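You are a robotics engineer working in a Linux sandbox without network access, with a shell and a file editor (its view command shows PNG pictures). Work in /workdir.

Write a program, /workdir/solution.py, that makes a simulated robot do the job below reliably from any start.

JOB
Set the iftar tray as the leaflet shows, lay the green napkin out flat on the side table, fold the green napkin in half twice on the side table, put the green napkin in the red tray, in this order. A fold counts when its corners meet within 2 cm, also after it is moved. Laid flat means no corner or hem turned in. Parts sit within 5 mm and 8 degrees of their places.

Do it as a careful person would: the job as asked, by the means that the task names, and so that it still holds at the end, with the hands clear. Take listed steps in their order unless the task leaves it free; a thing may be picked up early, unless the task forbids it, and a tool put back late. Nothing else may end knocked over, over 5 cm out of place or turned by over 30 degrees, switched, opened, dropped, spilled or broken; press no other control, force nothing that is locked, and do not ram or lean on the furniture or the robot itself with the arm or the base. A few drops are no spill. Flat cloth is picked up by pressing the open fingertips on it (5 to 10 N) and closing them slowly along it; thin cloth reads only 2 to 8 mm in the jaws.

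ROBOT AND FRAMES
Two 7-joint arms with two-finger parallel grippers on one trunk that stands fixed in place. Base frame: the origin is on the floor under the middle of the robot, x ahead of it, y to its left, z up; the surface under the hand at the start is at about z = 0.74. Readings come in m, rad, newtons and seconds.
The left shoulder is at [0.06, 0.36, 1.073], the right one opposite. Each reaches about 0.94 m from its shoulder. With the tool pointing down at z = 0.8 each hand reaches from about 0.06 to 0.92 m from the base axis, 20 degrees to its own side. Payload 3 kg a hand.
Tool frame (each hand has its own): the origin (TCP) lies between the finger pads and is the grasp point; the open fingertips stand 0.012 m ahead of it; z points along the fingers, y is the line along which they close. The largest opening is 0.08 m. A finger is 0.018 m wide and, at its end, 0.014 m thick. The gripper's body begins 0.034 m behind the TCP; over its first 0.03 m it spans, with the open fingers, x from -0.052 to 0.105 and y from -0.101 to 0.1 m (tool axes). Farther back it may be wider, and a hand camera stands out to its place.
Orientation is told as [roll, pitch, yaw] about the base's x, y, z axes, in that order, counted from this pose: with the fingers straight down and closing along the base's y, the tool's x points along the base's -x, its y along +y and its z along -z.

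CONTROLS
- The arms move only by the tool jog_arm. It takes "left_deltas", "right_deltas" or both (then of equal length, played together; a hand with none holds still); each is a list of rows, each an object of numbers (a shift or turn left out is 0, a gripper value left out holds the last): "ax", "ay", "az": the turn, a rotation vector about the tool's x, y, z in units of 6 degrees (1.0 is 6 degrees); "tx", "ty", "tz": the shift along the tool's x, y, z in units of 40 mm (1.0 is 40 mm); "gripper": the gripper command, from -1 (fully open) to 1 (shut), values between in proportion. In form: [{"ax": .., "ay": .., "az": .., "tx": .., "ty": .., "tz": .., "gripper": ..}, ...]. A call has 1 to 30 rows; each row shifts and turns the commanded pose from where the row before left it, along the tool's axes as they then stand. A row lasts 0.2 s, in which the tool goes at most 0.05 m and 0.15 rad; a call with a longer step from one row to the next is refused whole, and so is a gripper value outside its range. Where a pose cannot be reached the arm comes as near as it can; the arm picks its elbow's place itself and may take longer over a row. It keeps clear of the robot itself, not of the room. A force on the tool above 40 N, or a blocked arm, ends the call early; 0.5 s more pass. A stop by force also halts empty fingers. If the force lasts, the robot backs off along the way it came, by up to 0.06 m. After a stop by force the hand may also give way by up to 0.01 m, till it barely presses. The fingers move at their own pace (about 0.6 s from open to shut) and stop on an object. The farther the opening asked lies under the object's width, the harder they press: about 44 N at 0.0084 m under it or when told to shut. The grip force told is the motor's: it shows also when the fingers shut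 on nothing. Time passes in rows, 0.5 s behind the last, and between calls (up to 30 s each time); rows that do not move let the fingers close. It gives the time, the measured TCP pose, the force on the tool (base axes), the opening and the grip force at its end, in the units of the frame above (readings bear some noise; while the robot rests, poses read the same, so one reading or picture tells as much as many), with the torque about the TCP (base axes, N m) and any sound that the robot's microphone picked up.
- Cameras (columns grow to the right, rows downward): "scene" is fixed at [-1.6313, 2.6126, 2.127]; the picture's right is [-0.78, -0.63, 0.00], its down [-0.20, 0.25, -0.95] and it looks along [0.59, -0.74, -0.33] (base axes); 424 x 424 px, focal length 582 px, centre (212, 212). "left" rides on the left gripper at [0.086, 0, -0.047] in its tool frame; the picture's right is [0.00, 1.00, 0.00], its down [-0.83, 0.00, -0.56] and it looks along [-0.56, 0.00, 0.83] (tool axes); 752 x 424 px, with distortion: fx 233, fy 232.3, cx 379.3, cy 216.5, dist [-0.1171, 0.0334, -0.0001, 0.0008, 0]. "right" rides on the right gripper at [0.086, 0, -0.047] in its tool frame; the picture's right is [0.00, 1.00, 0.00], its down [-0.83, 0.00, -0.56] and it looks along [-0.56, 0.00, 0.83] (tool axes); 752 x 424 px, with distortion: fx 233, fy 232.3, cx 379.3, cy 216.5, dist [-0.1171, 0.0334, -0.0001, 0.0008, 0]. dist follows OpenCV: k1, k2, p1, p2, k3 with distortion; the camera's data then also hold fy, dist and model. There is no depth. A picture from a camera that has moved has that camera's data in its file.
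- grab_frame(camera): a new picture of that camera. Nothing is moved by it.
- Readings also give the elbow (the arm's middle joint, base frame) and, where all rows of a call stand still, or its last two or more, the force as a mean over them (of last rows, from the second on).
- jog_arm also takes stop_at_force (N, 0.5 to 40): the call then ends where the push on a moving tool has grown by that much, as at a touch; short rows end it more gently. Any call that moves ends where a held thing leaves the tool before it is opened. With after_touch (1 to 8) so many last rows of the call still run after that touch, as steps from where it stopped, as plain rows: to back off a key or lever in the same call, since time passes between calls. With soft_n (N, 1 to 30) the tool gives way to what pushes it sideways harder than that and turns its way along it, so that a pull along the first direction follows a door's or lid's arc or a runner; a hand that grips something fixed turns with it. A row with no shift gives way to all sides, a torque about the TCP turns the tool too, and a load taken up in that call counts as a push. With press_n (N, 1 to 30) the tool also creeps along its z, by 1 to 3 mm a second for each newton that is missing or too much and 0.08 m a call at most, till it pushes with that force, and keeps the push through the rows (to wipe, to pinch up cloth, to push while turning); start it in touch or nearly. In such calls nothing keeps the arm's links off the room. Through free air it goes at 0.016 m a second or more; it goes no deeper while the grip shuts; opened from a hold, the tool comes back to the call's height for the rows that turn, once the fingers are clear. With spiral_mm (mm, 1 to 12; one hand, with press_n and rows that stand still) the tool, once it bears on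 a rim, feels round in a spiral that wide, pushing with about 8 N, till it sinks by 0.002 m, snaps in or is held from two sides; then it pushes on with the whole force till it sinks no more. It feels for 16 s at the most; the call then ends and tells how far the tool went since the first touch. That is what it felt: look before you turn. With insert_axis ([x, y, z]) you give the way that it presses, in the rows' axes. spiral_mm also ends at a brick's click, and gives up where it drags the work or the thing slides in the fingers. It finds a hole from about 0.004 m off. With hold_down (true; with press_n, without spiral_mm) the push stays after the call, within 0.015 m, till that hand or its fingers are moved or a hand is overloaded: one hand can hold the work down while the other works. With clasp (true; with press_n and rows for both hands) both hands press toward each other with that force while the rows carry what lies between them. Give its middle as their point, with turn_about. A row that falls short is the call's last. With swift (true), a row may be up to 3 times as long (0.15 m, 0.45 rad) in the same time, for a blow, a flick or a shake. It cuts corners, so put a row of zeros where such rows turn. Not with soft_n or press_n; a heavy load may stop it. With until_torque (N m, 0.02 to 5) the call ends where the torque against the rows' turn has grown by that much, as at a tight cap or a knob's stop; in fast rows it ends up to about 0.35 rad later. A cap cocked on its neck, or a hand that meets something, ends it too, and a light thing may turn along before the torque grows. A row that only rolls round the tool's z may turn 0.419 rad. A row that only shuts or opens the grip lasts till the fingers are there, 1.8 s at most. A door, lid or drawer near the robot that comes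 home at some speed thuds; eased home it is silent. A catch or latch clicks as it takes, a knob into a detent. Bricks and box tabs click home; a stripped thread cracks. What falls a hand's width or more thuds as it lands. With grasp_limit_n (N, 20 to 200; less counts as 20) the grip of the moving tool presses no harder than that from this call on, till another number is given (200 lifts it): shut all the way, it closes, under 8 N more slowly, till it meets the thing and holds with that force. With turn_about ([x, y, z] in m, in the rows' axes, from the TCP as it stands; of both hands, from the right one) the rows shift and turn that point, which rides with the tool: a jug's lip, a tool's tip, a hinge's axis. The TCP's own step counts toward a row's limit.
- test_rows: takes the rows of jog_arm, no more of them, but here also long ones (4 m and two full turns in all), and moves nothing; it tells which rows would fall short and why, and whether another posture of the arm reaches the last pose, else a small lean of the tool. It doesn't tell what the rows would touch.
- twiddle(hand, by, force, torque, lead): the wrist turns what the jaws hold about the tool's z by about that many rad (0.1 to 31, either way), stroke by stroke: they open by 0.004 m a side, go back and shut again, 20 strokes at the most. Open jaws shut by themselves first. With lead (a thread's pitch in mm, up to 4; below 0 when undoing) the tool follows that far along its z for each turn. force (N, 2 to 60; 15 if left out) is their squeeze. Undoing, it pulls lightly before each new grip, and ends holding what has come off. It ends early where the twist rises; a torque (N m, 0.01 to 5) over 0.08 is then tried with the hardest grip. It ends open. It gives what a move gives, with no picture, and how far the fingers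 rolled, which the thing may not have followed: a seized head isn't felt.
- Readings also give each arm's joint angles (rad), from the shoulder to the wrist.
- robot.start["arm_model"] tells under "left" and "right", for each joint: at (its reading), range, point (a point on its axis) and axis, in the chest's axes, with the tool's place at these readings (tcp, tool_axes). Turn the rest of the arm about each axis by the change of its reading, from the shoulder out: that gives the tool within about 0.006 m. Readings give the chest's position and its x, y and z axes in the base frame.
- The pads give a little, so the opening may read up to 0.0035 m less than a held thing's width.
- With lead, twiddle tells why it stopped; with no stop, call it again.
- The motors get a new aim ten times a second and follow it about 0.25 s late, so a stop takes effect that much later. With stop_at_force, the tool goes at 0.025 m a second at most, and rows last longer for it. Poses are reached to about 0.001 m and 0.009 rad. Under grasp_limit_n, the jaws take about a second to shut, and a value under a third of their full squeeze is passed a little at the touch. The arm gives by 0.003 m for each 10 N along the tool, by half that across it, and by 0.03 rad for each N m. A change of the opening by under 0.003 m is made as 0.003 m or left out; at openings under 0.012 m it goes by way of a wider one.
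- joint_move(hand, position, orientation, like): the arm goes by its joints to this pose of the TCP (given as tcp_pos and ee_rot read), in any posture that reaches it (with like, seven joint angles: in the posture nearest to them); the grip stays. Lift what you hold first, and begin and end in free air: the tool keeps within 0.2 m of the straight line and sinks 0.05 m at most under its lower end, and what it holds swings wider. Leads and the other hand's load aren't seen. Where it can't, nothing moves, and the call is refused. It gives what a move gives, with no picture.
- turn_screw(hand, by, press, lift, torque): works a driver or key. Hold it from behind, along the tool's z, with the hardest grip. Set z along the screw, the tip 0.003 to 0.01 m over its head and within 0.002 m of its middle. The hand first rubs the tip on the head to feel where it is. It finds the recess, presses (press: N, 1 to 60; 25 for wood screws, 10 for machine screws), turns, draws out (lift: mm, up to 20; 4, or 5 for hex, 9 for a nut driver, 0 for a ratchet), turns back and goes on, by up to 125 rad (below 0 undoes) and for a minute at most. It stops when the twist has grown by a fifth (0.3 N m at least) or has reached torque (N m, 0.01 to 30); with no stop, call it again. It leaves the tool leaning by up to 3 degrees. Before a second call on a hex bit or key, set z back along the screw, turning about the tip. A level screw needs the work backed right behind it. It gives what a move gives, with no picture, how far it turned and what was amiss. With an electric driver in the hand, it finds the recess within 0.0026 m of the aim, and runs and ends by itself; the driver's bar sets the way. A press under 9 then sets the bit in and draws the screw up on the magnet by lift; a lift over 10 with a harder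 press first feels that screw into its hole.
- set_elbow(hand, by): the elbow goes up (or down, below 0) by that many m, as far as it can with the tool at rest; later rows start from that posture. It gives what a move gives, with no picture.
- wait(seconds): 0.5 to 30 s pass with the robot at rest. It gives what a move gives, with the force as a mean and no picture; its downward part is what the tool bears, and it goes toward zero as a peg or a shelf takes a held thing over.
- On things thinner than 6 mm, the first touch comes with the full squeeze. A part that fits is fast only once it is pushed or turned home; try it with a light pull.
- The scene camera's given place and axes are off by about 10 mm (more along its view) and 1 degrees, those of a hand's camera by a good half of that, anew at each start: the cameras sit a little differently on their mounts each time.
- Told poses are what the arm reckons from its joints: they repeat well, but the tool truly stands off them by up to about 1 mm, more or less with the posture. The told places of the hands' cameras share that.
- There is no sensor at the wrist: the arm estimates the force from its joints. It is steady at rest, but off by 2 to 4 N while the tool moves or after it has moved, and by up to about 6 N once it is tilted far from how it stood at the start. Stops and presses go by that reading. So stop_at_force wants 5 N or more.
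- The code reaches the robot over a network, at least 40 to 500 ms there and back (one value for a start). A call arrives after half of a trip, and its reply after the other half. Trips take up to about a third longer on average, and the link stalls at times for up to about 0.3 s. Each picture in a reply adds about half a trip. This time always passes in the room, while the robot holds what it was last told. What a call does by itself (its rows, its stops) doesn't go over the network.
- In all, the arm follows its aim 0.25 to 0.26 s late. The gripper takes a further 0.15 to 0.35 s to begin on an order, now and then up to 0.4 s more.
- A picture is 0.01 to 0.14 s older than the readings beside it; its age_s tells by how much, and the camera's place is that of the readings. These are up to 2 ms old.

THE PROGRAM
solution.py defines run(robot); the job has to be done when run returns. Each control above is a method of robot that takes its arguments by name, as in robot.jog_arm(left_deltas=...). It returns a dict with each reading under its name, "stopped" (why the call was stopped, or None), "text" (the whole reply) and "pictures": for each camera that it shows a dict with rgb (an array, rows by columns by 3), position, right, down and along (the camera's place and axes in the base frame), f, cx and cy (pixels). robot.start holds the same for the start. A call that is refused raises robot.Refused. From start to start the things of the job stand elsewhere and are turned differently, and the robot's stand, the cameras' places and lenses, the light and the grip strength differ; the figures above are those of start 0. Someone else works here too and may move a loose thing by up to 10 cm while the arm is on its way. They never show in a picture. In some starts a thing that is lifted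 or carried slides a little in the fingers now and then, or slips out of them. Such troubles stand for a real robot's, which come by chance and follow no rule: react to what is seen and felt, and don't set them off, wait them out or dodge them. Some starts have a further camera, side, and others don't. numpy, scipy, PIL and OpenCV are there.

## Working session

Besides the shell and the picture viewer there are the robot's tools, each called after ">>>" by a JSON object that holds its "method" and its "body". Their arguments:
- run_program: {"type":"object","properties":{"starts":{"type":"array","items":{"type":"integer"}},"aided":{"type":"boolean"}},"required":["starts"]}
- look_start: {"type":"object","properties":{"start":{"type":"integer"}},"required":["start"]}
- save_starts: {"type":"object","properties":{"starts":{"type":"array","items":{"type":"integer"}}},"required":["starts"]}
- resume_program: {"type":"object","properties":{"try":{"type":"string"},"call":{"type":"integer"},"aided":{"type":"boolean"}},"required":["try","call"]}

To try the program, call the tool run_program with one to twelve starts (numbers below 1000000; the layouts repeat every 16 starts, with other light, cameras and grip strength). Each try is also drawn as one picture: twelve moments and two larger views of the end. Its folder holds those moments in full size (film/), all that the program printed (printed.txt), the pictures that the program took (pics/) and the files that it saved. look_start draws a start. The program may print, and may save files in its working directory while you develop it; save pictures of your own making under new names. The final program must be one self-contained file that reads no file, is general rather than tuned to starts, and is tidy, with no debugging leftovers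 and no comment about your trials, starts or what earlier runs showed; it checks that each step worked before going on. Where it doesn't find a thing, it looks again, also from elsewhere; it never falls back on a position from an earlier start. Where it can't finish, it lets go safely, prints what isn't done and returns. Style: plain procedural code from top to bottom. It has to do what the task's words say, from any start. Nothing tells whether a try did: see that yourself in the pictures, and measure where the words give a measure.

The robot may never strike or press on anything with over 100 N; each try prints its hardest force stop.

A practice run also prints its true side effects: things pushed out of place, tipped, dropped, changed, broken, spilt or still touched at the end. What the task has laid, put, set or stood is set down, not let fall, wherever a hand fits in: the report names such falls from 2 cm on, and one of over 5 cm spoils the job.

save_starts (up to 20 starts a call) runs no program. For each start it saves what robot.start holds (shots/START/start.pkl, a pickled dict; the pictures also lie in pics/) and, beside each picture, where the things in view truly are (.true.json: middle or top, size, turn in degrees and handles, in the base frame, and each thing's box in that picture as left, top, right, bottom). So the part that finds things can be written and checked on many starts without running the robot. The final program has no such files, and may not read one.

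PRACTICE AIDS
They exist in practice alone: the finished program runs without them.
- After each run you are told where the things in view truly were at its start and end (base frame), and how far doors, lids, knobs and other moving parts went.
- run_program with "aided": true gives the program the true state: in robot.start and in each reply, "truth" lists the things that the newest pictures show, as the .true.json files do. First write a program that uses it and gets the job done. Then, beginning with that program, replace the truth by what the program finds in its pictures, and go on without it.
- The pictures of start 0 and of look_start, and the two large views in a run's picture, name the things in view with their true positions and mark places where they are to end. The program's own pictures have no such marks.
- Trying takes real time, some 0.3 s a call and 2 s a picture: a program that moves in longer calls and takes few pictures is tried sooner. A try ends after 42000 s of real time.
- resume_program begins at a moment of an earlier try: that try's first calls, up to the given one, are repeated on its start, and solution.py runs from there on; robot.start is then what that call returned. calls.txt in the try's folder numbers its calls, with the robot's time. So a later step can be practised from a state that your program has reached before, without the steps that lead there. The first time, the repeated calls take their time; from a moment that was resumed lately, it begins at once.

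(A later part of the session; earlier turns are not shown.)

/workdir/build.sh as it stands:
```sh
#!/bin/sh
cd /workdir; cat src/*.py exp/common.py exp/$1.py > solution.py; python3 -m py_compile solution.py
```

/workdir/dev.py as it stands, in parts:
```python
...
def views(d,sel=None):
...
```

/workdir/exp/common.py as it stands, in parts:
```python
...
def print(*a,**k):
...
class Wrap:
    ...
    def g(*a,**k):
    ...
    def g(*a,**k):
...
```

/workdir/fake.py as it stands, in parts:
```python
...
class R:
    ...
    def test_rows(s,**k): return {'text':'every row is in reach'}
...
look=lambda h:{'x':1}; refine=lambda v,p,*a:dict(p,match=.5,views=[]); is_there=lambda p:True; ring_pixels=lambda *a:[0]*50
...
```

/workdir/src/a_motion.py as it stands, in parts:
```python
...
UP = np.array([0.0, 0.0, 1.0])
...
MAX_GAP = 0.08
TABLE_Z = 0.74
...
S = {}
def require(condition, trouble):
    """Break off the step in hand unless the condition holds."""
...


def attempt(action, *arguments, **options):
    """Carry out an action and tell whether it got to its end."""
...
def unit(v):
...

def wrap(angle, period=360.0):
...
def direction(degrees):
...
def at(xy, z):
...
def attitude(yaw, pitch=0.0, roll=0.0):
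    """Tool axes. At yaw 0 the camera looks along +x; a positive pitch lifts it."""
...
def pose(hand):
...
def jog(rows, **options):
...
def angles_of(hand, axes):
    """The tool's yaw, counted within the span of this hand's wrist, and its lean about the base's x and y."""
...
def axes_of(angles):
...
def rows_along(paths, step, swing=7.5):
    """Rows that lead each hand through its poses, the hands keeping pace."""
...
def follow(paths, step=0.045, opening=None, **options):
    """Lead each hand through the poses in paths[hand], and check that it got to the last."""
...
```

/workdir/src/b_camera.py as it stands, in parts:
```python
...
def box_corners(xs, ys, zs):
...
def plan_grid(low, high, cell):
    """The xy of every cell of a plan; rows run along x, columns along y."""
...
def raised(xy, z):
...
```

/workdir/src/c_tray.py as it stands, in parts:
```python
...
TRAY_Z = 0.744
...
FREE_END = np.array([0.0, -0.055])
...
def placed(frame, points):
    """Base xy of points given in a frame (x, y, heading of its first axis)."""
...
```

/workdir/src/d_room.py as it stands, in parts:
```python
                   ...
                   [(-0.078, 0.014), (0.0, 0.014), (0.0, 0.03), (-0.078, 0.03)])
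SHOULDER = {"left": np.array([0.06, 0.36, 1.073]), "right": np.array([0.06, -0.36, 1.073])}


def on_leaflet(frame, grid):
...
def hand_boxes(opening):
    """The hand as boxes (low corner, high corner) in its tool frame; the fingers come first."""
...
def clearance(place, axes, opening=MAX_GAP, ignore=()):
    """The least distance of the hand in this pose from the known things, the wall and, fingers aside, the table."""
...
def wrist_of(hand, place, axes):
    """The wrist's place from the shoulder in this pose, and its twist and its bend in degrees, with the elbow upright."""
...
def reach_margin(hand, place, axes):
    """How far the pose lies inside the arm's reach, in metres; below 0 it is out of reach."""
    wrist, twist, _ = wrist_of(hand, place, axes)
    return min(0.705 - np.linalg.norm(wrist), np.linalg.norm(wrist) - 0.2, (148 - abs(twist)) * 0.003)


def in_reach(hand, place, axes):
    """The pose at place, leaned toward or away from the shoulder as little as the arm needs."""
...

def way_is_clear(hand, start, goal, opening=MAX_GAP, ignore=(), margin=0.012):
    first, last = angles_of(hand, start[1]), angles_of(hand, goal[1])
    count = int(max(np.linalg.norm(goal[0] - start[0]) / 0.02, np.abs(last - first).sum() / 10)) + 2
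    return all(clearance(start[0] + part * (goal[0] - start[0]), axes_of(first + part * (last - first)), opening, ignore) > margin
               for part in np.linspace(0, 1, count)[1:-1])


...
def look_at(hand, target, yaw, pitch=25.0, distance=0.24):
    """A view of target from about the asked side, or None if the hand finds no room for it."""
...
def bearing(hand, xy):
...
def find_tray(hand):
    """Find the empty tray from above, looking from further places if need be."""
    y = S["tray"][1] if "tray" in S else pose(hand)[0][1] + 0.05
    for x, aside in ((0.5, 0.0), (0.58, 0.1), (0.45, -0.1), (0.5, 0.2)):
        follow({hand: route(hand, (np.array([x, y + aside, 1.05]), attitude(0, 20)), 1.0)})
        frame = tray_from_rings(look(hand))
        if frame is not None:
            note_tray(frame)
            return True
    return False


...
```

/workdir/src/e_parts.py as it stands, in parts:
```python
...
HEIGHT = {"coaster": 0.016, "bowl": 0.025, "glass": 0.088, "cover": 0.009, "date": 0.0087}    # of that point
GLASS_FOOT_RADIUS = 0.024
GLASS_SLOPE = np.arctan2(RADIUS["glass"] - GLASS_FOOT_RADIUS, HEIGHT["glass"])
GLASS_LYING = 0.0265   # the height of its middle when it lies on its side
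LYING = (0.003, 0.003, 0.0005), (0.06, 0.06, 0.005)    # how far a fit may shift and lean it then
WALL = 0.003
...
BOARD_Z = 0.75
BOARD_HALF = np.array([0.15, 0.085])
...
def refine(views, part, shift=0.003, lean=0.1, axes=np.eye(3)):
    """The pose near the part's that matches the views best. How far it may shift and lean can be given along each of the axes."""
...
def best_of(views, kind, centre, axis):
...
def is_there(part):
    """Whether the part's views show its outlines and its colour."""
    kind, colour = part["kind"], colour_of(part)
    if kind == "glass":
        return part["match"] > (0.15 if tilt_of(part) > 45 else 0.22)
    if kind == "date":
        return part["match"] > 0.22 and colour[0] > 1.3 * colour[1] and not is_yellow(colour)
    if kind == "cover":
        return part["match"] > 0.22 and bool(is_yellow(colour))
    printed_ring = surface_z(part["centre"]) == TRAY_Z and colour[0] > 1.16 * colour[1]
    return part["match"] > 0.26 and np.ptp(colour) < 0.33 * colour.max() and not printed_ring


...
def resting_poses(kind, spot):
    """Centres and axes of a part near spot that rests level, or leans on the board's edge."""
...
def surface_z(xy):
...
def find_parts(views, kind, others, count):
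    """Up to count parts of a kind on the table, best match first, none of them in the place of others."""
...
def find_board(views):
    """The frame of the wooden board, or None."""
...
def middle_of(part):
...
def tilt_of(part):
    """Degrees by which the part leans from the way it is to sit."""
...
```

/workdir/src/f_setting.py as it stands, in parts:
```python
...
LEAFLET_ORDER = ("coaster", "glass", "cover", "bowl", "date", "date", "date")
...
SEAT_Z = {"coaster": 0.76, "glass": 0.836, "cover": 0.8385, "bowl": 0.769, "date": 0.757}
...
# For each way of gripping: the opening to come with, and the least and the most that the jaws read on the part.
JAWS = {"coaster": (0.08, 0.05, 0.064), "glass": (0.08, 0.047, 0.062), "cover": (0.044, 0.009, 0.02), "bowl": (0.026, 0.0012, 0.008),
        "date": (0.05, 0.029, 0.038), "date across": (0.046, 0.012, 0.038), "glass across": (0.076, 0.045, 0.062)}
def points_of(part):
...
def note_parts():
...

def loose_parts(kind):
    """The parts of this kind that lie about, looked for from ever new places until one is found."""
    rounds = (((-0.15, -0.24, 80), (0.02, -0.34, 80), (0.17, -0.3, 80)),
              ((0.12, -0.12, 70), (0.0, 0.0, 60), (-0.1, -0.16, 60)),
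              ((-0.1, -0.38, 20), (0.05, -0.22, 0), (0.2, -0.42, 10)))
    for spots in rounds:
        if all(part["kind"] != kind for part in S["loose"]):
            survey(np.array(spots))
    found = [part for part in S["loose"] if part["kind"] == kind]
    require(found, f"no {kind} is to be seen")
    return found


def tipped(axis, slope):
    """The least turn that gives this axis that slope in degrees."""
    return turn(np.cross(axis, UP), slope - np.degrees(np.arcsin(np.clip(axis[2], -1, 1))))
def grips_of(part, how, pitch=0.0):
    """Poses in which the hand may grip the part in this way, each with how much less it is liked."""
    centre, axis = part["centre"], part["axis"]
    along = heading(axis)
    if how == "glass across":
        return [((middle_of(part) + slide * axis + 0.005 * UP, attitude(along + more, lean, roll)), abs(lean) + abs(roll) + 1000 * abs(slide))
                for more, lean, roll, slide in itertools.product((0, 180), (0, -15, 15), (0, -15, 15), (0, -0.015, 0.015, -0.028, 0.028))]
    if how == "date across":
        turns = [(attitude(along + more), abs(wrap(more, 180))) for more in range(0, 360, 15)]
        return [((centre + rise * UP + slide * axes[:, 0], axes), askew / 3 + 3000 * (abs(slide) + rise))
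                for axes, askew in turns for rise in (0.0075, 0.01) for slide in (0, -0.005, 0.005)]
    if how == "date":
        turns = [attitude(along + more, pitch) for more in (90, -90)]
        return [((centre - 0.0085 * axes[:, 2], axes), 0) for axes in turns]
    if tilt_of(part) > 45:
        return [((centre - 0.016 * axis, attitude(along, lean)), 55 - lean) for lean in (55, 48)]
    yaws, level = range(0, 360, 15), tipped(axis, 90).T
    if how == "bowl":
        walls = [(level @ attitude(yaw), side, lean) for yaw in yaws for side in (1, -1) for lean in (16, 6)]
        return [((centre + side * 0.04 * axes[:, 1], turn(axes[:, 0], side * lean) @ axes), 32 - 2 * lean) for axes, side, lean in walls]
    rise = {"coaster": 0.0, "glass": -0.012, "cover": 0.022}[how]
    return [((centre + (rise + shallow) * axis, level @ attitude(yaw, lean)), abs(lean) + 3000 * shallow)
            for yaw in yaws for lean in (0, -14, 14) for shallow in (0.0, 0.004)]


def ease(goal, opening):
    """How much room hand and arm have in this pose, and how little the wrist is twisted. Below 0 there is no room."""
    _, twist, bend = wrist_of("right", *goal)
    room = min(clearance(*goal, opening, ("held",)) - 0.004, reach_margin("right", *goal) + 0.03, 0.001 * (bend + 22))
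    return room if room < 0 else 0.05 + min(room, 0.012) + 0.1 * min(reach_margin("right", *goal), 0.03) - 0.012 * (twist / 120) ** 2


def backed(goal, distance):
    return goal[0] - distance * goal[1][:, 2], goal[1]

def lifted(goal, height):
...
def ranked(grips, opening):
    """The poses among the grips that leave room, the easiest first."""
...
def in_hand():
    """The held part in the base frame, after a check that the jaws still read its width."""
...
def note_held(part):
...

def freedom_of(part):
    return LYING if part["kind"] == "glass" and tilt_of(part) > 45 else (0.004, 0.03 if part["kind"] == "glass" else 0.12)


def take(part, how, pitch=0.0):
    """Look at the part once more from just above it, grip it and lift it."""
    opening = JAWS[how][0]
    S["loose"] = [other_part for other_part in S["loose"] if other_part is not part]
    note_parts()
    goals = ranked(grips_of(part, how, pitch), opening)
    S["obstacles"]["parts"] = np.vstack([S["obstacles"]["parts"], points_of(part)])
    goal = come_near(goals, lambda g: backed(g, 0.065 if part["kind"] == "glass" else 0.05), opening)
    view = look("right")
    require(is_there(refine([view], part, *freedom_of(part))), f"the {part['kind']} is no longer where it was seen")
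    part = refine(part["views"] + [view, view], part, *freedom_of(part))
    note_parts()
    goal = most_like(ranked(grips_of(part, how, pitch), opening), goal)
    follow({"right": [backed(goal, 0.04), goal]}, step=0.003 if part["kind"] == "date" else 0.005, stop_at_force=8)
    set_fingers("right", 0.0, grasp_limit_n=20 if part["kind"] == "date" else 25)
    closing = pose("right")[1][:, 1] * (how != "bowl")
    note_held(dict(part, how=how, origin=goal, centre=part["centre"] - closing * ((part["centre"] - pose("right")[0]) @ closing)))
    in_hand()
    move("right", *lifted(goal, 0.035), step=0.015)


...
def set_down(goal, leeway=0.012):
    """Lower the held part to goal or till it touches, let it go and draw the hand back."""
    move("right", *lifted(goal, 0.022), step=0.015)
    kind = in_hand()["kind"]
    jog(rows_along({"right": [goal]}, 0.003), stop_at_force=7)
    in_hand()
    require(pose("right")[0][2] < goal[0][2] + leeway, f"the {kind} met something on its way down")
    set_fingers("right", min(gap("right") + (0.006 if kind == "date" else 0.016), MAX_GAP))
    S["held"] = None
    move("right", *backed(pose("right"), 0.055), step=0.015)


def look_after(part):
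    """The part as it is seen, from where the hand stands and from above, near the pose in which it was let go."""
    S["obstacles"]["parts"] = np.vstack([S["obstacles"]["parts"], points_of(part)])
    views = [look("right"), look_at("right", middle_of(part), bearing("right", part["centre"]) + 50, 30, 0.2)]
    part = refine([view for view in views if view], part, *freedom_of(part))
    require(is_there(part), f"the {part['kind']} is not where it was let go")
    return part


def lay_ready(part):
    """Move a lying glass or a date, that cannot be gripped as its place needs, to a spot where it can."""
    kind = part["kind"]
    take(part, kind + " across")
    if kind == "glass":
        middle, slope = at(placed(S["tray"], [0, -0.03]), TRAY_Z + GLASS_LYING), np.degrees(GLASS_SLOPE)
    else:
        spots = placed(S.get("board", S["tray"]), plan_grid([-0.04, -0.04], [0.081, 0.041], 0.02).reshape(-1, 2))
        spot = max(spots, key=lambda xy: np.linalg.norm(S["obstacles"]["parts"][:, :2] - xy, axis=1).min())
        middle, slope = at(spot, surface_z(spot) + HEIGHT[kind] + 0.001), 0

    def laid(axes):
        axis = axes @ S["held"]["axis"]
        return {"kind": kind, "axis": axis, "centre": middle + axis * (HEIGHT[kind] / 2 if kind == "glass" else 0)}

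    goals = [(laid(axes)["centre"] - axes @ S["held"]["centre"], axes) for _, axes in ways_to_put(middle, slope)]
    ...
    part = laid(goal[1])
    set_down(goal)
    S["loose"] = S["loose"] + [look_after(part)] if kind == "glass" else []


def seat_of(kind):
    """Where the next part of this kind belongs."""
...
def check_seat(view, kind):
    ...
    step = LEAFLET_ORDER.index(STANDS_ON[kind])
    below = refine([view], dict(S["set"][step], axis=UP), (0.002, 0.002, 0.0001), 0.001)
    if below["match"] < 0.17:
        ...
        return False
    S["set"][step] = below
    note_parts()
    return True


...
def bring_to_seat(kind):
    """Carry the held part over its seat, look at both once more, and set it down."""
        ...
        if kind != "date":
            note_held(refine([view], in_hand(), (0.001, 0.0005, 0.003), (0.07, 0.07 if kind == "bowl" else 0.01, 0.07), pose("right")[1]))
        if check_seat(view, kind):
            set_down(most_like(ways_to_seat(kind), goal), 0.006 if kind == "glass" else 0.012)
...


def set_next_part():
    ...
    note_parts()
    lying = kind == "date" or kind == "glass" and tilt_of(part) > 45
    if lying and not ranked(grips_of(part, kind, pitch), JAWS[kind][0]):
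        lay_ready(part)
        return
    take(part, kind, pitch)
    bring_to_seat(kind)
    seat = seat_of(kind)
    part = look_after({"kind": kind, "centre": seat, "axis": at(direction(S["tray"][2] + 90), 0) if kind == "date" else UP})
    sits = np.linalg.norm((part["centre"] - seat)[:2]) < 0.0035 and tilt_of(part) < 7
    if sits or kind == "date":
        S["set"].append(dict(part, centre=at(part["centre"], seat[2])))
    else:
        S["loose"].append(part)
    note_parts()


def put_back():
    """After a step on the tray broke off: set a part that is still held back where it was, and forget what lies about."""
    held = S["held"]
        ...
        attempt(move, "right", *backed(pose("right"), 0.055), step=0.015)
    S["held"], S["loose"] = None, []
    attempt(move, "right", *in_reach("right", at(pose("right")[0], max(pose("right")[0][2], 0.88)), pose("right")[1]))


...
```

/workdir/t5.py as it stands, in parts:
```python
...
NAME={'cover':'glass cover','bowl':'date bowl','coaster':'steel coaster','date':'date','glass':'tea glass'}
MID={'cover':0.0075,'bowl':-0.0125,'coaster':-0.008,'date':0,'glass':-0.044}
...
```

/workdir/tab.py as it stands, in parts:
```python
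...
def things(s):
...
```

```bash
cd /workdir && g(){ grep -v "\[pic" runs/083_start$1/log.txt | grep -v "^survey\|elbow" | sed -n '/^SET 4/,$p' | sed 's/the force on the tool changed.*//; s/(right hand)//; s/right hand would fall short://; s/(1 is at the shoulder)//; s/TRUE.*bowl/TRUE bowl/; s/another posture.*//' | cut -c1-170 | head -$2; }; for s in 4 7; do echo == $s; g $s 32; done; cat fake.py | head -60
```

```text
== 4
SET 4 call 227
TRUE bowl [0.6 3.2] z0.756 t0 | coas [5.4 2.7] z0.752 t0 | glas [4.4 2.6] z0.792 t0
   fit take 1 date 0.46 [ 0.477 -0.474  0.763] e[-2 -1  4] 1/0 y1
   fit take 5 date 0.48 [ 0.479 -0.474  0.76 ] e[ 0 -1  1] 2/0 y2
   fingers call 234 t 315.3 1239 None [ 0.4794 -0.4731  0.7675] [ 3.7 -0.1  0.3] F [ 1.1  1.1 -1.3] gap 0.033 16.7
   fit check_seat 1 bowl 0.51 [ 0.528 -0.185  0.756] e[0 1 0] 0/0
   fingers call 244 t 330.6 1300 None [ 0.5286 -0.1806  0.7746] [ 83.  -35.5   4.5] F [ 0.3 -0.7 -0.3] gap 0.0385 0.0
   fit look_after 2 date 0.54 [ 0.528 -0.184  0.759] e[0 0 2] 0/44 y-0
SET 5 call 251
TRUE bowl [0.6 3.2] z0.756 t0 | coas [5.4 2.7] z0.752 t0 | date [-1.4  3. ] z0.757 t44 y-1 | glas [4.4 2.6] z0.792 t0
    ! 252 test_rows  row 16, 17, 18 (row 16: joint 4 at its end ; short by 0.018 m and 0.087 rad; 
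   fit take 1 date 0.52 [ 0.298 -0.462  0.765] e[ 4 -1  6] 16/0 y11
   fit take 5 date 0.47 [ 0.295 -0.462  0.761] e[ 1 -1  2] 1/0 y-1
    ! 257 test_rows  row 2 (row 2: joint 1, 4, 7 at its end ; short by 0.008 m and 0.0 rad; 
set_next_part broke off: a pose is out of reach.
    ! 258 test_rows  row 1 (row 1: joint 4, 7 at its end ; short by 0.01 m and 0.0 rad; 
move broke off: a pose is out of reach.
    ! 273 test_rows  row 19 (row 19: joint 4 at its end ; short by 0.015 m and 0.087 rad; 
    ! 274 test_rows  row 19 (row 19: joint 1, 4, 7 at its end ; short by 0.009 m and 0.0 rad; 
set_next_part broke off: the hand finds no room.
    ! 291 test_rows  row 19 (row 19: joint 4 at its end ; short by 0.016 m and 0.087 rad; 
    ! 292 test_rows  row 19 (row 19: joint 1, 4, 7 at its end ; short by 0.008 m and 0.0 rad; 
set_next_part broke off: the hand finds no room.
TRUE bowl [0.6 3.2] z0.756 t0 | coas [5.4 2.7] z0.752 t0 | date [-1.4  3. ] z0.757 t44 y-1 | glas [4.4 2.6] z0.792 t0
== 7
SET 4 call 238
TRUE bowl [ 1.7 -0.2] z0.756 t0 | coas [-1.3  3.1] z0.752 t0 | glas [-2.3  2.1] z0.792 t0
    ! 239 test_rows  row 10, 11, 12, 13, 14, 15, 16, 17 (row 10: joint 2, 4 at its end ; short by 0.007 m and 0.035 rad; 
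set_next_part broke off: the hand finds no room.
TRUE bowl [ 1.7 -0.2] z0.756 t0 | coas [-1.3  3.1] z0.752 t0 | glas [-2.3  2.1] z0.792 t0
# dry run of the tray steps with a kinematic stand-in for the robot and true part poses
import sys,os,types; os.makedirs('/tmp/999_start0',exist_ok=True); sys.path.insert(0,'/workdir')
from tab import things
T={s:things(s) for s in range(16)}
os.chdir('/tmp/999_start0'); exec(open('/workdir/solution.py').read()); print=builtins.print
class R:
    Refused=KeyError; n=0
    def __init__(s): s.r={'time':0,'stopped':None}; [s.r.update({h+'_tcp_pos':[.45,y,1.05],h+'_ee_rot':[0,0,0],h+'_finger_gap':.08,h+'_joint angles':[0]*7}) for h,y in(('left',.6),('right',-.3))]
    def test_rows(s,**k): return {'text':'every row is in reach'}
    def jog_arm(s,right_deltas,**k):
        p,A=pose('right'); s.n+=1
        for r in right_deltas:
            p=p+A@[r.get(x,0)*.04 for x in('tx','ty','tz')]; A=A@Rotation.from_rotvec([r.get(x,0)*6 for x in('ax','ay','az')],degrees=True).as_matrix(); s.r['time']+=.2
            if S['held']: s.top=max(s.top,p[2])
            if 'gripper' in r: s.r['right_finger_gap']=(1-r['gripper'])*.04 or s.w
        s.r['right_tcp_pos']=p; s.r['right_ee_rot']=Rotation.from_matrix(A@TOOL_DOWN).as_euler('xyz'); return s.r
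look=lambda h:{'x':1}; refine=lambda v,p,*a:dict(p,match=.5,views=[]); is_there=lambda p:True; ring_pixels=lambda *a:[0]*50
_take=take
def take(p,how,*a):
    S['robot'].w={'date':.0323,'bowl':.004}.get(how,np.mean(JAWS[how][1:])); S['robot'].top=0; _take(p,how,*a); print(how[:4]+how[-1],angles_of('right',pose('right')[1]).round().astype(int),end='>')
wrapf('set_down',lambda r,g,*a:print(angles_of('right',g[1]).round().astype(int),round(g[0][2],3),round(S['robot'].top,2),end=' | '))
for s in map(int,sys.argv[1:]):
    r=R(); S.clear(); S.update(robot=r,reading=r.r,truth=T[s],obstacles={},held=None,loose=[],set=[]); true_room(); t=time.time()
    b=tr('wooden board')[0]; B=S['board']=np.r_[b['centre'][:2],b['yaw']+90]; S["obstacles"]["board"] = raised(placed(B, plan_grid(-BOARD_HALF, BOARD_HALF + 0.001, 0.005).reshape(-1, 2)), BOARD_Z - 0.003)
    for k in NAME:
        for x in tr(NAME[k]):
            ax=at(direction(x['yaw']),0) if k=='date' else unit(at(direction(x['yaw']+90),.057)) if x['tilt']>80 else UP
            S['loose'].append(dict(kind=k,centre=x['centre']-ax*MID[k],axis=ax,match=.5,views=[]))
    print('\n',s,end=' ')
    while S['loose'] and attempt(set_next_part): pass
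    print(r.n,round(r.r['time']),round(time.time()-t))
```

```bash
cd /workdir; cat kin.py | head -50; python3 -c "
from tab import *
for s in range(16):
    T=things(s); g=lambda n:[t for t in T if t['name']==n and 'centre' in t]
    print(s,'tray',g('red tray')[0]['centre'][:2],g('red tray')[0]['yaw'],'dates',[(t['centre'][:2],int(t['yaw'])) for t in g('date')])
"
```

```text
from dev import *
_st=pickle.load(open('/workdir/shots/0/start.pkl','rb')); AM=_st['arm_model']; CH=np.array([0,0,1.073])
def fk(h,q):
    m=AM[h]; R=np.eye(3); t=np.zeros(3); P=[];A=[]
    for p,a,d in zip(np.array(m['point']),np.array(m['axis']),q-np.array(m['at'])):
        P.append(R@p+t+CH); A.append(R@a); r=cv2.Rodrigues(unit(a)*d)[0]; t=t+R@(p-r@p); R=R@r
    return R@m['tcp']+t+CH,R@np.array(m['tool_axes']).T,np.array(P),np.array(A)
def ik(h,q,p,Ax,n=25):
    lo,hi=np.array(AM[h]['range']).T; q=q.copy()
    for i in range(n):
        x,R,P,A=fk(h,q); e=np.r_[p-x,0.3*Rotation.from_matrix(Ax@R.T).as_rotvec()]
        J=np.vstack([np.cross(A,x-P).T,0.3*A.T]); Ji=J.T@np.linalg.inv(J@J.T+1e-4*np.eye(6))
        u=(2*q-lo-hi)/(hi-lo); g=-0.1*u**9; g[2]-=0.004*q[2]
        q=np.clip(q+np.clip(Ji@e+(np.eye(7)-Ji@J)@g,-.2,.2),lo,hi)
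    return q,np.linalg.norm(e)
def walk(h,goals,q=None):
    q=np.array(AM[h]['at']) if q is None else q
    for p,Ax in goals:
        x,R=fk(h,q)[:2]; a,b=angles_of(h,R),angles_of(h,Ax); worst=0
        for s in np.linspace(0,1,16)[1:]:
            q,e=ik(h,q,x+s*(np.array(p)-x),axes_of(a+s*(b-a)),12); worst=max(worst,e)
    return q,worst
if __name__=='__main__':
  print(AM['left']['range'][6])
  for h,sg in (('right',1),('left',-1)):
    for y in (0.05,0.2,0.35):
      for z,pitch,tw in ((1.05,-90,0),(1.05,-135,0),(1.35,-90,180),(1.35,-45,0)):
        out=[]
        for yaw in (-20,10,40,70,100,130):
            A=attitude(sg*yaw,pitch)@turn(UP,tw)
            q,e=walk(h,[([0.48,y,z],attitude(sg*yaw,-60)),([0.48,y,z],A)]); out.append(f'{yaw}:'+('ok ' if e<0.004 else '-- ')+f'{q[4]:+.1f} {q[6]:+.1f}')
        print(h,y,z,pitch,tw,' | '.join(out))
0 tray [0.552, -0.247] -87.0 dates [([0.35, -0.45], 60), ([0.393, -0.556], -13), ([0.491, -0.623], 180)]
1 tray [0.529, -0.245] -99.0 dates [([0.387, -0.608], 82), ([0.45, -0.442], 133), ([0.412, -0.56], 8)]
2 tray [0.491, -0.283] 102.0 dates [([0.361, -0.479], -97), ([0.315, -0.603], 70), ([0.44, -0.61], -28)]
3 tray [0.422, -0.032] 81.0 dates [([0.482, -0.234], -19)]
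4 tray [0.424, -0.219] -97.0 dates [([0.294, -0.461], -115), ([0.449, -0.606], 149), ([0.479, -0.473], 92)]
5 tray [0.45, -0.042] -88.0 dates [([0.371, -0.348], -80), ([0.274, -0.237], 17), ([0.29, -0.389], -37)]
6 tray [0.49, -0.126] 171.0 dates [([0.379, -0.453], -9), ([0.36, -0.513], -130), ([0.284, -0.423], 14)]
7 tray [0.411, -0.118] 91.0 dates [([0.342, -0.369], -143), ([0.386, -0.431], 66), ([0.286, -0.462], 92)]
8 tray [0.537, -0.228] 118.0 dates [([0.435, -0.446], 55), ([0.349, -0.554], 52), ([0.444, -0.562], 6)]
9 tray [0.464, 0.047] -85.0 dates [([0.484, -0.164], -14), ([0.285, -0.126], 85), ([0.296, -0.326], -22)]
10 tray [0.423, -0.036] -91.0 dates [([0.275, -0.247], -30), ([0.325, -0.249], -90), ([0.338, -0.371], 86)]
11 tray [0.448, -0.175] -76.0 dates [([0.317, -0.574], 21), ([0.468, -0.438], -91), ([0.37, -0.564], -49)]
12 tray [0.42, -0.087] -101.0 dates [([0.483, -0.323], -158), ([0.296, -0.291], 99), ([0.364, -0.406], -115)]
13 tray [0.542, -0.252] -103.0 dates [([0.395, -0.453], 132), ([0.457, -0.583], -96), ([0.405, -0.591], -169)]
14 tray [0.447, -0.12] 80.0 dates [([0.339, -0.339], -17), ([0.344, -0.387], 45)]
15 tray [0.434, -0.162] -91.0 dates [([0.392, -0.511], 21), ([0.482, -0.37], 81)]
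```

```bash
cd /workdir && cat dev.py && cat >> src/e_parts.py <<'EOF'


def on_its_side(part):
    return part["kind"] == "glass" and tilt_of(part) > 45


def measure(views, part):
    """The part's pose in close views. One that rests level is fitted at the height of what it rests on."""
    kind, middle = part["kind"], middle_of(part)
    floors = [TRAY_Z, SEAT_Z[kind] - HEIGHT[kind]] if surface_z(middle) == TRAY_Z else [TABLE_Z, BOARD_Z]
    if on_its_side(part):
        axes = [at(way * unit(part["axis"][:2]) * np.cos(GLASS_SLOPE), np.sin(GLASS_SLOPE)) for way in (1, -1)]
        ends = [dict(part, centre=at(middle, surface_z(middle) + GLASS_LYING) + axis * HEIGHT[kind] / 2, axis=axis) for axis in axes]
        return max((refine(views, end, *LYING) for end in ends), key=lambda end: end["match"])
    part = refine(views, part, 0.004, 0.03 if kind == "glass" else 0.12)
    z = min(np.add(floors, HEIGHT[kind]), key=lambda height: abs(height - part["centre"][2]))
    if tilt_of(part) > 7 or abs(z - part["centre"][2]) > 0.005:
        return part
    level = dict(part, centre=at(part["centre"], z), axis=unit(at(part["axis"], 0)) if kind == "date" else UP)
    return refine(views, level, (0.002, 0.002, 0), (0.05, 0.05, 0) if kind == "date" else 0)
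EOF
python3 - <<'EOF'
import re
p='/workdir/src/e_parts.py'; s=open(p).read()
s=s.replace('GLASS_FOOT_RADIUS = 0.024\n','SEAT_Z = {"coaster": 0.76, "glass": 0.836, "cover": 0.8385, "bowl": 0.769, "date": 0.757}    # of that point, once set\nGLASS_FOOT_RADIUS = 0.024\n')
s=s.replace('LYING = (0.003, 0.003, 0.0005), (0.06, 0.06, 0.005) ','LYING = (0.004, 0.004, 0), (0.06, 0.06, 0) ')
open(p,'w').write(s)
p='/workdir/src/f_setting.py'; s=open(p).read()
s=re.sub(r'SEAT_Z = .*\n','',s,1); open(p,'w').write(s)
EOF
cat > t9.py <<'EOF'
from t5 import *
EOF
head -30 t5.py
```

```text
import sys,pickle,glob,time
for f in sorted(glob.glob('/workdir/src/*.py')): exec(compile(open(f).read(),f,'exec'))
np.set_printoptions(precision=4,suppress=True,linewidth=200)
PIX=0.0
def views(d,sel=None):
    if not d.startswith(('runs','/')): d='/workdir/runs/'+d
    f=open(f'{d}/log.pkl','rb'); V=[]
    while True:
        try: v=pickle.load(f)
        except Exception: break
        S['mount']=v['mount']
        if sel is None or (sel(v) if callable(sel) else v['n'] in sel):
            v['rgb']=cv2.imdecode(v['rgb'],1); V.append(v); S.update(v['state'])
    S.setdefault('obstacles',{}); S.setdefault('wall',-1.0); S.setdefault('held',None)
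    return V
def tru(V,name):
    for v in V:
        t=[t for t in v['truth'] if t['name']==name]
        if t: return t
def save(n,im):
    im=np.clip(im,0,255).astype(np.uint8)
    cv2.imwrite(f'/workdir/v/{n}.png',im[...,::-1] if im.ndim==3 else im)
def tile(ims,cols):
    ims=list(ims)
    while len(ims)%cols: ims.append(ims[0]*0)
    return np.vstack([np.hstack(ims[i:i+cols]) for i in range(0,len(ims),cols)])
from dev import *
NAME={'cover':'glass cover','bowl':'date bowl','coaster':'steel coaster','date':'date','glass':'tea glass'}
MID={'cover':0.0075,'bowl':-0.0125,'coaster':-0.008,'date':0,'glass':-0.044}
def load(s):
    V=views(f'005_start{s}',lambda v:v['hand']=='right')
    S['mount']['right']=np.zeros(6); C=[v for v in V if 'calib' in v['tag']]
    note_tray(fit_mount('right',C,S['tray'])[0]); note_leaflet(S['leaflet'])
    for v in V: v.pop('clear',0)
    return V,[v for v in V if v['tag']=='look_at']
def show(p,V):
    k=p['kind']; m=p['centre']+p['axis']*MID[k]
    T=min([t for v in V for t in v['truth'] if t['name']==NAME[k]],key=lambda t:np.linalg.norm(m-t['centre']))
    return f"{k[:4]} {p['match']:.2f} {np.round((m-T['centre'])*1000).astype(int)} {tilt_of(p):.0f}/{T['tilt']}"+(f" y{wrap(heading(p['axis'])-T['yaw']-(90 if k=='glass' else 0),180):.0f}" if k=='date' or tilt_of(p)>60 else '')
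if __name__=='__main__':
  for s in (0,1,2,3,4,6,7,8,9,10,11,14):
    V,W=load(s); W=W[:3]; t=time.time()
    tb=tru(V,'side table')[0]['top']; S['table']=(tb[0]-0.409,tb[1]+0.6185); S['wall']=tb[1]-0.61
    P=[]; S['board']=find_board(W); b=tru(V,'wooden board')[0]; print('board',((S['board'][:2]-b['centre'][:2])*1000).round(),round(wrap(S['board'][2]-b['yaw']-90,180),1))
    for k in NAME: P+=find_parts(W,k,P,3 if k=='date' else 1)
    print(s,round(time.time()-t,1),' | '.join(show(p,V) for p in P))<stdin>:7: DeprecationWarning: 'count' is passed as positional argument
```

```bash
cd /workdir && cat > t9.py <<'EOF'
from t5 import *
import collections
rng=np.random.default_rng(1); E=collections.defaultdict(list)
for s in (0,1,2,4,6,7,10,11,14):
    V=views(f'083_start{s}',lambda v:v['tag'].endswith(('take','bring_to_seat')))
    for v in V:
        P,A=v['tool']; c=[(np.linalg.norm(t['centre']-(P+0.04*A[:,2])),k,t) for k in NAME for t in v['truth'] if t['name']==NAME[k]]
        hold=v['tag'].endswith('seat')
        if hold: c=[x for x in c if x[2]['centre'][2]>.785 and x[1]==('cover' if .01<v['gap']<.02 else 'bowl' if v['gap']<.01 else x[1] if x[1] in('glass','coaster') and v['gap']>.045 else '')]
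        if not c: continue
        d,k,t=min(c,key=lambda x:x[0])
        if d>.09 or (k!='date' and 5<t['tilt']): continue
        ax=at(direction(t['yaw']),0) if k=='date' else UP
        p=dict(kind=k,centre=t['centre']-ax*MID[k],axis=ax)
        if hold: q=refine([v],p,(0,0,.003),0); r=refine([v],p,.002,.05)
        else: p['centre']=p['centre']+rng.normal(size=3)*.0015; q=measure([v],p); r=refine([v],p,.004,.1)
        Y=attitude(angles_of('right',A)[0]); e=lambda q:(q['centre']+q['axis']*MID[k]-t['centre'])@Y*1000
        E[k,hold].append(np.r_[e(q),q['match']*100,e(r),r['match']*100])
for k,e in E.items(): e=np.array(e); print(k,len(e),'mean',e.mean(0).round(1),'sd',e.std(0).round(1),'minmatch',e[:,3].min().round())
EOF
timeout 500 python3 t9.py
```

```text
('coaster', False) 12 mean [-0.  -0.3  0.  48.1 -0.6 -0.3  0.8 49.8] sd [0.9 0.6 0.  5.8 1.  0.7 1.1 4.6] minmatch 36.0
('coaster', True) 12 mean [ 0.   0.   0.9 27.5 -2.3  0.4  1.6 34.2] sd [0.  0.  0.8 4.3 2.1 1.1 1.2 3.2] minmatch 22.0
('glass', True) 11 mean [-0.  -0.   0.1 28.8 -2.7  0.4  0.3 35.9] sd [0.  0.  0.9 5.2 2.3 1.2 2.  4.1] minmatch 21.0
('cover', False) 6 mean [-0.4 -0.4 -0.5 45.  -0.6 -0.4 -0.5 45.8] sd [0.8 0.8 0.  1.9 1.  0.8 0.8 1.8] minmatch 42.0
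('cover', True) 7 mean [-0.  -0.   0.1 22.8  0.   0.2 -0.2 30.5] sd [0.  0.  0.6 4.5 0.6 0.8 0.7 2.4] minmatch 17.0
('bowl', False) 9 mean [ 0.7 -0.1 -0.5 56.   0.3 -0.2  0.2 56.9] sd [0.6 0.7 0.  2.3 0.4 0.4 0.4 2.3] minmatch 51.0
('bowl', True) 8 mean [ 0.  -0.   0.4 39.  -1.6 -0.7  1.9 45.4] sd [0.  0.  0.4 3.1 1.4 3.2 1.2 2.3] minmatch 33.0
('date', False) 16 mean [ 2.1  0.1 -1.6 44.   3.8 -0.  -3.4 45.9] sd [2.9 0.5 2.6 4.8 2.5 0.5 2.5 3.9] minmatch 38.0
('glass', False) 6 mean [ 0.5  0.   0.  46.5  1.2 -0.2 -0.9 47.9] sd [0.6 1.2 0.  2.9 1.4 1.1 1.9 2. ] minmatch 41.0
```

```bash
cd /workdir && cat > ed.py <<'EOF'
def sub(path,*pairs):
    p='/workdir/'+path; s=open(p).read()
    for a,b in zip(pairs[::2],pairs[1::2]):
        assert s.count(a)==1,(s.count(a),a)
        s=s.replace(a,b)
    open(p,'w').write(s)
def func(path,name,new):
    import re
    p='/workdir/'+path; s=open(p).read()
    m=re.search(r'^def '+name+r'\(.*?(?=\n\n\n|\n*\Z)',s,re.S|re.M); assert m,name
    s=s[:m.start()]+new.strip('\n')+s[m.end():] if new.strip() else s[:m.start()-3]+s[m.end():]
    open(p,'w').write(s)
EOF
python3 - <<'EOF'
from ed import *
sub('src/e_parts.py',
'def measure(views, part):','def measured(views, part, earlier=()):',
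'return max((refine(views, end, *LYING) for end in ends)','return max((refine([*earlier, *views], end, *LYING) for end in ends)',
'''    part = refine(views, part, 0.004, 0.03 if kind == "glass" else 0.12)
''','''    part = refine([*earlier, *views], part, 0.004, 0.03 if kind == "glass" else 0.12)
''',
'(0.15 if tilt_of(part) > 45 else 0.22)','(0.15 if on_its_side(part) else 0.22)')
sub('src/d_room.py',
'''1.073])}
''','''1.073])}
FOLDED_ARM = 0.215     # the wrist comes no nearer to the shoulder
''',
'np.linalg.norm(wrist) - 0.2,','np.linalg.norm(wrist) - FOLDED_ARM,')
func('src/d_room.py','way_is_clear','''
def way_is_clear(hand, start, goal, opening):
    """Whether the straight way keeps off all things, and far enough from the shoulder."""
    first, last = angles_of(hand, start[1]), angles_of(hand, goal[1])
    count = int(max(np.linalg.norm(goal[0] - start[0]) / 0.02, np.abs(last - first).sum() / 10)) + 2
    between = ((start[0] + part * (goal[0] - start[0]), axes_of(first + part * (last - first))) for part in np.linspace(0, 1, count)[1:-1])
    return all(np.linalg.norm(wrist_of(hand, *p)[0]) > FOLDED_ARM - 0.002 and clearance(*p, opening) > 0.012 for p in between)
''')
func('src/d_room.py','route','''
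def route(hand, goal, lowest=0.0, opening=MAX_GAP):
    """Poses that lead to goal: up as far as is needed, across (round the leaflet, the shoulder or the glass), and down."""
    start = pose(hand)
    outward = SHOULDER[hand][:2] + 0.42 * direction(bearing(hand, (start[0] + goal[0]) / 2))
    for z in np.arange(max(lowest, min(start[0][2], goal[0][2])), 1.06, 0.02):
        first, last = [(at(p, max(z, p[2])), axes) for p, axes in (start, goal)]
        detours = [[], [(at(outward, z), goal[1])], [(p - [0.08 * (p[0] > 0.45), 0, 0], axes) for p, axes in (first, last)]]
        if S["held"]:
            detours.append([(at(placed(S["tray"], FREE_END), z), goal[1])])
        for detour in detours:
            way = [first, *detour, last]
            if all(way_is_clear(hand, a, b, opening) for a, b in zip(way, way[1:])):
                return way + [goal]
    return [(at(p, max(1.06, p[2])), axes) for p, axes in (start, goal)] + [goal]
''')
sub('src/d_room.py',
'''        follow({hand: route(hand, (np.array([x, y + aside, 1.05]), attitude(0, 20)), 1.0)})
''','''        attempt(follow, {hand: route(hand, in_reach(hand, [x, y + aside, 1.05], attitude(0, 20)), 1.0)})
''')
F='src/f_setting.py'
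sub(F,'"glass": (0.08, 0.047, 0.062)','"glass": (0.08, 0.054, 0.062)')
func(F,'survey','''
def look_closer(part, views=()):
    """The part as two close views show it near the pose it was last known in, or None if it is not there."""
    views, middle = list(views), middle_of(part)
    for more in (50, -20, 100):
        if len(views) < 2:
            views += filter(None, [look_at("right", middle, bearing("right", middle) + more, 30, 0.2)])
    require(views, f"there is no room to look at the {part['kind']}")
    part = measured(views, part)
    return part if is_there(part) and part["match"] > 0.19 else None


def survey(spots, kinds):
    """Look down on these spots (x, y and the way to look) for the board and for the parts of these kinds that are not yet set."""
    views = list(filter(None, [look_at("right", at(spot, BOARD_Z), spot[2], 30, 0.28) for spot in spots]))
    require(views, "there is no room to look for the parts")
    board = None if "board" in S else find_board(views)
    if board is not None:
        S["board"] = board
        S["obstacles"]["board"] = raised(placed(board, plan_grid(-BOARD_HALF, BOARD_HALF + 0.001, 0.005).reshape(-1, 2)), BOARD_Z - 0.003)
    S["loose"] = [part for part in S["loose"] if part["kind"] not in kinds]
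    for kind in kinds:
        missing = LEAFLET_ORDER[len(S["set"]):].count(kind)
        if missing:
            found = find_parts(views, kind, S["loose"] + S["set"], 3 if kind == "glass" else missing)
            sure = (look_closer(part) if kind == "glass" and part["match"] < 0.32 else part for part in found)
            S["loose"] += itertools.islice(filter(None, sure), missing)
            note_parts()
''')
func(F,'loose_parts','''
def loose_parts(kind):
    """The parts of this kind that lie about, looked for where the last one was lost and then from ever new places."""
    if "lost at" in S:
        xy = S.pop("lost at")
        survey([np.r_[xy, bearing("right", xy) + more] for more in (-20, 40, 100)], [kind])
    for spots in (((-0.15, -0.24, 80), (0.02, -0.34, 80), (0.17, -0.3, 80)),
                  ((0.12, -0.12, 70), (0.0, 0.0, 60), (-0.1, -0.16, 60)),
                  ((-0.1, -0.38, 20), (0.05, -0.22, 0), (0.2, -0.42, 10))):
        if all(part["kind"] != kind for part in S["loose"]):
            survey(np.array(spots) + at(S["tray"], 0), ("cover", "bowl", "coaster", "date", "glass"))
    found = [part for part in S["loose"] if part["kind"] == kind]
    require(found, f"no {kind} is to be seen")
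    return found
''')
sub(F,'''        turns = [(attitude(along + more), abs(wrap(more, 180))) for more in range(0, 360, 15)]
        return [((centre + rise * UP + slide * axes[:, 0], axes), askew / 3 + 3000 * (abs(slide) + rise))
''','''        turns = [(attitude(along + more, lean), abs(wrap(more, 180)) + 2 * abs(lean)) for more in range(0, 360, 15) for lean in (0, -22, 22)]
        return [((centre - rise * axes[:, 2] + slide * axes[:, 0], axes), askew / 3 + 3000 * (abs(slide) + rise))
''',
'    if tilt_of(part) > 45:\n        return [((centre - 0.016','    if on_its_side(part):\n        return [((centre - 0.016')
func(F,'ease','''
def ease(goal, opening):
    """How much room hand and arm have in this pose, and how little the wrist is twisted. Below 0 there is no room."""
    wrist, twist, bend = wrist_of("right", *goal)
    tips = goal[0] + np.vstack([box_corners(*box.T) for box in hand_boxes(opening)[:2]]) @ goal[1].T
    room = min(clearance(*goal, opening, ("held",)) - 0.004, tips[:, 2].min() - TABLE_Z - 0.001,
               reach_margin("right", *goal) + 0.03, np.linalg.norm(wrist[:2]) - FOLDED_ARM, 0.001 * (bend + 22))
    return room if room < 0 else 0.05 + min(room, 0.012) + 0.1 * min(reach_margin("right", *goal), 0.03) - 0.012 * (twist / 120) ** 2
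''')
func(F,'freedom_of','')
sub(F,'''    require(is_there(refine([view], part, *freedom_of(part))), f"the {part['kind']} is no longer where it was seen")
    part = refine(part["views"] + [view, view], part, *freedom_of(part))
''','''    require(is_there(measured([view], part)), f"the {part['kind']} is no longer where it was seen")
    part = measured([view, view], part, part["views"])
''',
'''    jog(rows_along({"right": [goal]}, 0.003), stop_at_force=7)
    in_hand()''','''    jog(rows_along({"right": [goal if kind == "date" else lifted(goal, -0.001)]}, 0.003), stop_at_force=7)
    in_hand()''',
'''            note_held(refine([view], in_hand(), (0.001, 0.0005, 0.003), (0.07, 0.07 if kind == "bowl" else 0.01, 0.07), pose("right")[1]))
''','''            note_held(refine([view], in_hand(), (0, 0, 0.002), 0))
''',
'''    S["set"][step] = below
    note_parts()
''','''    if np.linalg.norm(below["centre"] - S["set"][step]["centre"]) > 0.0025:
        S["set"][step] = below
        note_parts()
''',
'(0.002, 0.002, 0.0001), 0.001)','(0.002, 0.002, 0), 0)',
'''    lying = kind == "date" or kind == "glass" and tilt_of(part) > 45
    if lying and not ranked(grips_of(part, kind, pitch), JAWS[kind][0]):
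        lay_ready(part)
        return
    take(part, kind, pitch)
    bring_to_seat(kind)
    seat = seat_of(kind)
    part = look_after({"kind": kind, "centre": seat, "axis": at(direction(S["tray"][2] + 90), 0) if kind == "date" else UP})
    sits = np.linalg.norm((part["centre"] - seat)[:2]) < 0.0035 and tilt_of(part) < 7
    if sits or kind == "date":
        S["set"].append(dict(part, centre=at(part["centre"], seat[2])))
    else:
        S["loose"].append(part)
    note_parts()
''','''    S["lost at"] = middle_of(part)[:2]
    if (kind == "date" or on_its_side(part)) and not ranked(grips_of(part, kind, pitch), JAWS[kind][0]):
        lay_ready(part)
    else:
        take(part, kind, pitch)
        bring_to_seat(kind)
        seat = seat_of(kind)
        part = look_after({"kind": kind, "centre": seat, "axis": at(direction(S["tray"][2] + 90), 0) if kind == "date" else UP})
        if np.linalg.norm((part["centre"] - seat)[:2]) < 0.003 and tilt_of(part) < 7 or kind == "date":
            S["set"].append(dict(part, centre=at(part["centre"], seat[2])))
        else:
            S["loose"].append(part)
    del S["lost at"]
    note_parts()
''',
'''    S["held"], S["loose"] = None, []
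''','''    S["held"] = None
''',', and forget what lies about.','.',
'''    S["loose"] = S["loose"] + [look_after(part)] if kind == "glass" else []
''','''    S["loose"].append(look_after(part))
''')
func(F,'look_after','''
def look_after(part):
    """The part as it is seen, from where the hand stands and from above, near the pose in which it was let go."""
    S["obstacles"]["parts"] = np.vstack([S["obstacles"]["parts"], points_of(part)])
    S["lost at"] = middle_of(part)[:2]
    seen = look_closer(part, [look("right")])
    require(seen, f"the {part['kind']} is not where it was let go")
    return seen
''')
sub(F,'''    part = measured(views, part)
    return part if''','''    if part["kind"] == "date" and surface_z(middle) != TRAY_Z:
        part = best_of(views, "date", *resting_poses("date", middle[:2]))
    part = measured(views, part)
    return part if''')
sub('fake.py','''    def test_rows(s,**k): return {'text':'every row is in reach'}
''','''    def test_rows(s,right_deltas):
        p,A=pose('right')
        for r in right_deltas:
            p=p+A@[r.get(x,0)*.04 for x in('tx','ty','tz')]; A=A@Rotation.from_rotvec([r.get(x,0)*6 for x in('ax','ay','az')],degrees=True).as_matrix()
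            w,t,b=wrist_of('right',p,A)
            if not .21<np.linalg.norm(w)<.72 or abs(t)>163: print('X',round(np.linalg.norm(w),3),end=' '); return {'text':''}
        return {'text':'every row is in reach'}
''','is_there=lambda p:True;','measured=lambda v,p,*a:refine(v,p); look_closer=lambda p,*a:refine(0,p); is_there=lambda p:True;')
EOF
grep -n "way_is_clear\|route(" src/*.py | cut -c1-140; ./build.sh e22; (timeout 550 python3 fake.py 3 4 5 6 > /tmp/f1 2>&1 & timeout 550 python3 fake.py 7 9 10 12 14 > /tmp/f2 2>&1; wait); cat /tmp/f1 /tmp/f2 | sed 's/\[ */[/g; s/  */ /g'; grep -v "\[pic" runs/083_start13/log.txt | cut -c1-200| head -8; grep -c pic runs/083_start13/log.txt
```

```text
src/d_room.py:116:def way_is_clear(hand, start, goal, opening):
src/d_room.py:124:def route(hand, goal, lowest=0.0, opening=MAX_GAP):
src/d_room.py:135:            if all(way_is_clear(hand, a, b, opening) for a, b in zip(way, way[1:])):
src/d_room.py:146:                path = {hand: route(hand, goal)}
src/d_room.py:176:    follow({hand: route(hand, goal, lowest, opening)}, opening=opening)
src/d_room.py:208:        attempt(follow, {hand: route(hand, in_reach(hand, [x, y + aside, 1.05], attitude(0, 20)), 1.0)})
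src/f_setting.py:130:        path = route("right", near(goal), 0.0, opening)

 3 coasr [45 0 0]>[120 0 0] 0.76 0.8 | glass [45 0 0]>[105 0 0] 0.824 0.87 | cover [60 0 0]>[105 0 0] 0.86 0.91 | bowll [60 8 14]>[90 0 16] 0.769 0.81 | datee [71 0 0]>[81 0 0] 0.774 0.82 | 45 56 5

 4 coasr [15 0 0]>[45 0 0] 0.76 0.82 | glass [5 0 0]>[50 0 0] 0.774 0.83 | glass [50 -37 31]>[65 35 -16] 0.82 0.87 | cover [30 0 0]>[60 0 0] 0.86 0.91 | bowll [0 -16 0]>[60 -8 -14] 0.769 0.89 | dates [35 -13 18]>[50 -17 14] 0.767 0.8 | datee [-10 0 0]>[83 -36 4] 0.774 0.82 | datee [2 0 -6]>[83 -30 4] 0.784 0.84 | dates [89 0 0]>[29 0 0] 0.767 0.8 | datee [-1 0 -12]>[83 -24 3] 0.785 0.83 | 90 127 20

 5 coasr [60 0 0]>[60 0 0] 0.76 0.8 | glass [45 0 0]>[75 0 0] 0.824 0.87 | cover [45 0 0]>[75 0 0] 0.86 0.91 | bowll [45 11 11]>[135 -11 11] 0.769 0.87 | datee [10 0 0]>[92 -36 -1] 0.774 0.82 | dates [17 -6 21]>[92 -22 -1] 0.767 0.8 | datee [2 0 -6]>[92 -30 -1] 0.784 0.83 | dates [-37 13 18]>[98 -22 -3] 0.767 0.8 | datee [188 -2 12]>[92 -24 -1] 0.785 0.83 | 81 127 19

 6 coasr [15 0 0]>[30 0 0] 0.76 0.8 | glass [30 0 0]>[60 0 0] 0.824 0.87 | cover [45 0 0]>[60 0 0] 0.86 0.91 | bowll [75 4 15]>[135 -11 11] 0.769 0.91 | datee [81 0 0]>[-9 6 36] 0.775 0.82 | dates [14 -5 21]>[89 -22 0] 0.767 0.8 | datee [-1 0 -6]>[-9 5 30] 0.784 0.83 | dates [95 0 0]>[5 0 0] 0.767 0.8 | datee [50 9 -8]>[-9 4 24] 0.785 0.83 | 81 107 19

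 7 coasr [-45 0 0]>[60 0 0] 0.76 0.82 | glass [30 0 0]>[90 0 0] 0.824 0.88 | cover [30 0 0]>[90 0 0] 0.86 0.91 | bowll [0 -16 0]>X 0.362 set_next_part broke off: the hand finds no room.
31 41 6

 9 coasr [60 0 0]>[60 0 0] 0.76 0.8 | glass [-27 0 0]>[-12 0 0] 0.775 0.83 | glass [168 -10 -47]>[78 38 -8] 0.82 0.89 | cover [60 0 0]>[75 0 0] 0.86 0.91 | bowll [60 8 14]>[135 -11 11] 0.769 0.87 | datee [76 0 0]>[95 -36 -3] 0.775 0.84 | datee [175 1 6]>[95 -30 -3] 0.784 0.83 | dates [53 -18 13]>[53 -18 13] 0.767 0.8 | datee [68 11 -4]>[95 -24 -2] 0.785 0.83 | 82 117 15

 10 coasr [45 0 0]>[60 0 0] 0.76 0.82 | glass [-2 0 0]>[133 0 0] 0.775 0.83 | glass [133 -35 -33]>[88 39 -1] 0.82 0.89 | cover [60 0 0]>[75 0 0] 0.86 0.91 | bowll [45 11 11]>[135 -11 11] 0.769 0.87 | dates [60 -19 11]>[90 -22 0] 0.767 0.8 | datee [30 0 0]>[89 -36 1] 0.775 0.86 | dates [71 -21 7]>[86 -22 2] 0.767 0.8 | datee [11 1 -6]>[89 -30 1] 0.784 0.84 | dates [0 0 22]>[15 -6 21] 0.769 0.8 | datee [75 12 -3]>[89 -24 0] 0.785 0.83 | 99 140 24

 12 coasr [30 0 0]>[45 0 0] 0.76 0.82 | glass [45 0 0]>[75 0 0] 0.824 0.87 | cover [45 0 0]>[75 0 0] 0.86 0.91 | bowll [45 11 11]>[120 -8 14] 0.769 0.89 | datee [112 0 0]>[79 -35 7] 0.775 0.86 | dates [69 -21 8]>[84 -22 2] 0.767 0.8 | datee [24 2 -5]>[79 -29 6] 0.784 0.84 | datee [155 5 11]>[79 -24 5] 0.785 0.84 | 72 100 17

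 14 coasr [30 0 0]>[120 0 0] 0.76 0.82 | glass [103 0 0]>[133 0 0] 0.775 0.83 | glass [-47 35 33]>[103 38 9] 0.82 0.89 | cover [45 0 0]>[90 0 0] 0.86 0.91 | bowll [30 -14 -8]>[210 14 8] 0.769 0.83 | dates [-32 12 19]>[73 -21 6] 0.767 0.8 | datee [-2 0 0]>[80 0 0] 0.774 0.82 | datee [135 11 11]>[80 16 -3] 0.783 0.83 | 75 112 11
    ! 23 test_rows left hand would fall short: row 15, 17 (row 15: the arm is stretched; short by 0.007 m and 0.052 rad; no clear posture reaches the last pose from here; it does with the tool turned 
EXC RuntimeError('a pose is out of reach') [('main', 1931), ('g', 1916), ('look_round', 1238), ('find_tray', 594), ('follow', 159), ('require', 24)]
5
```

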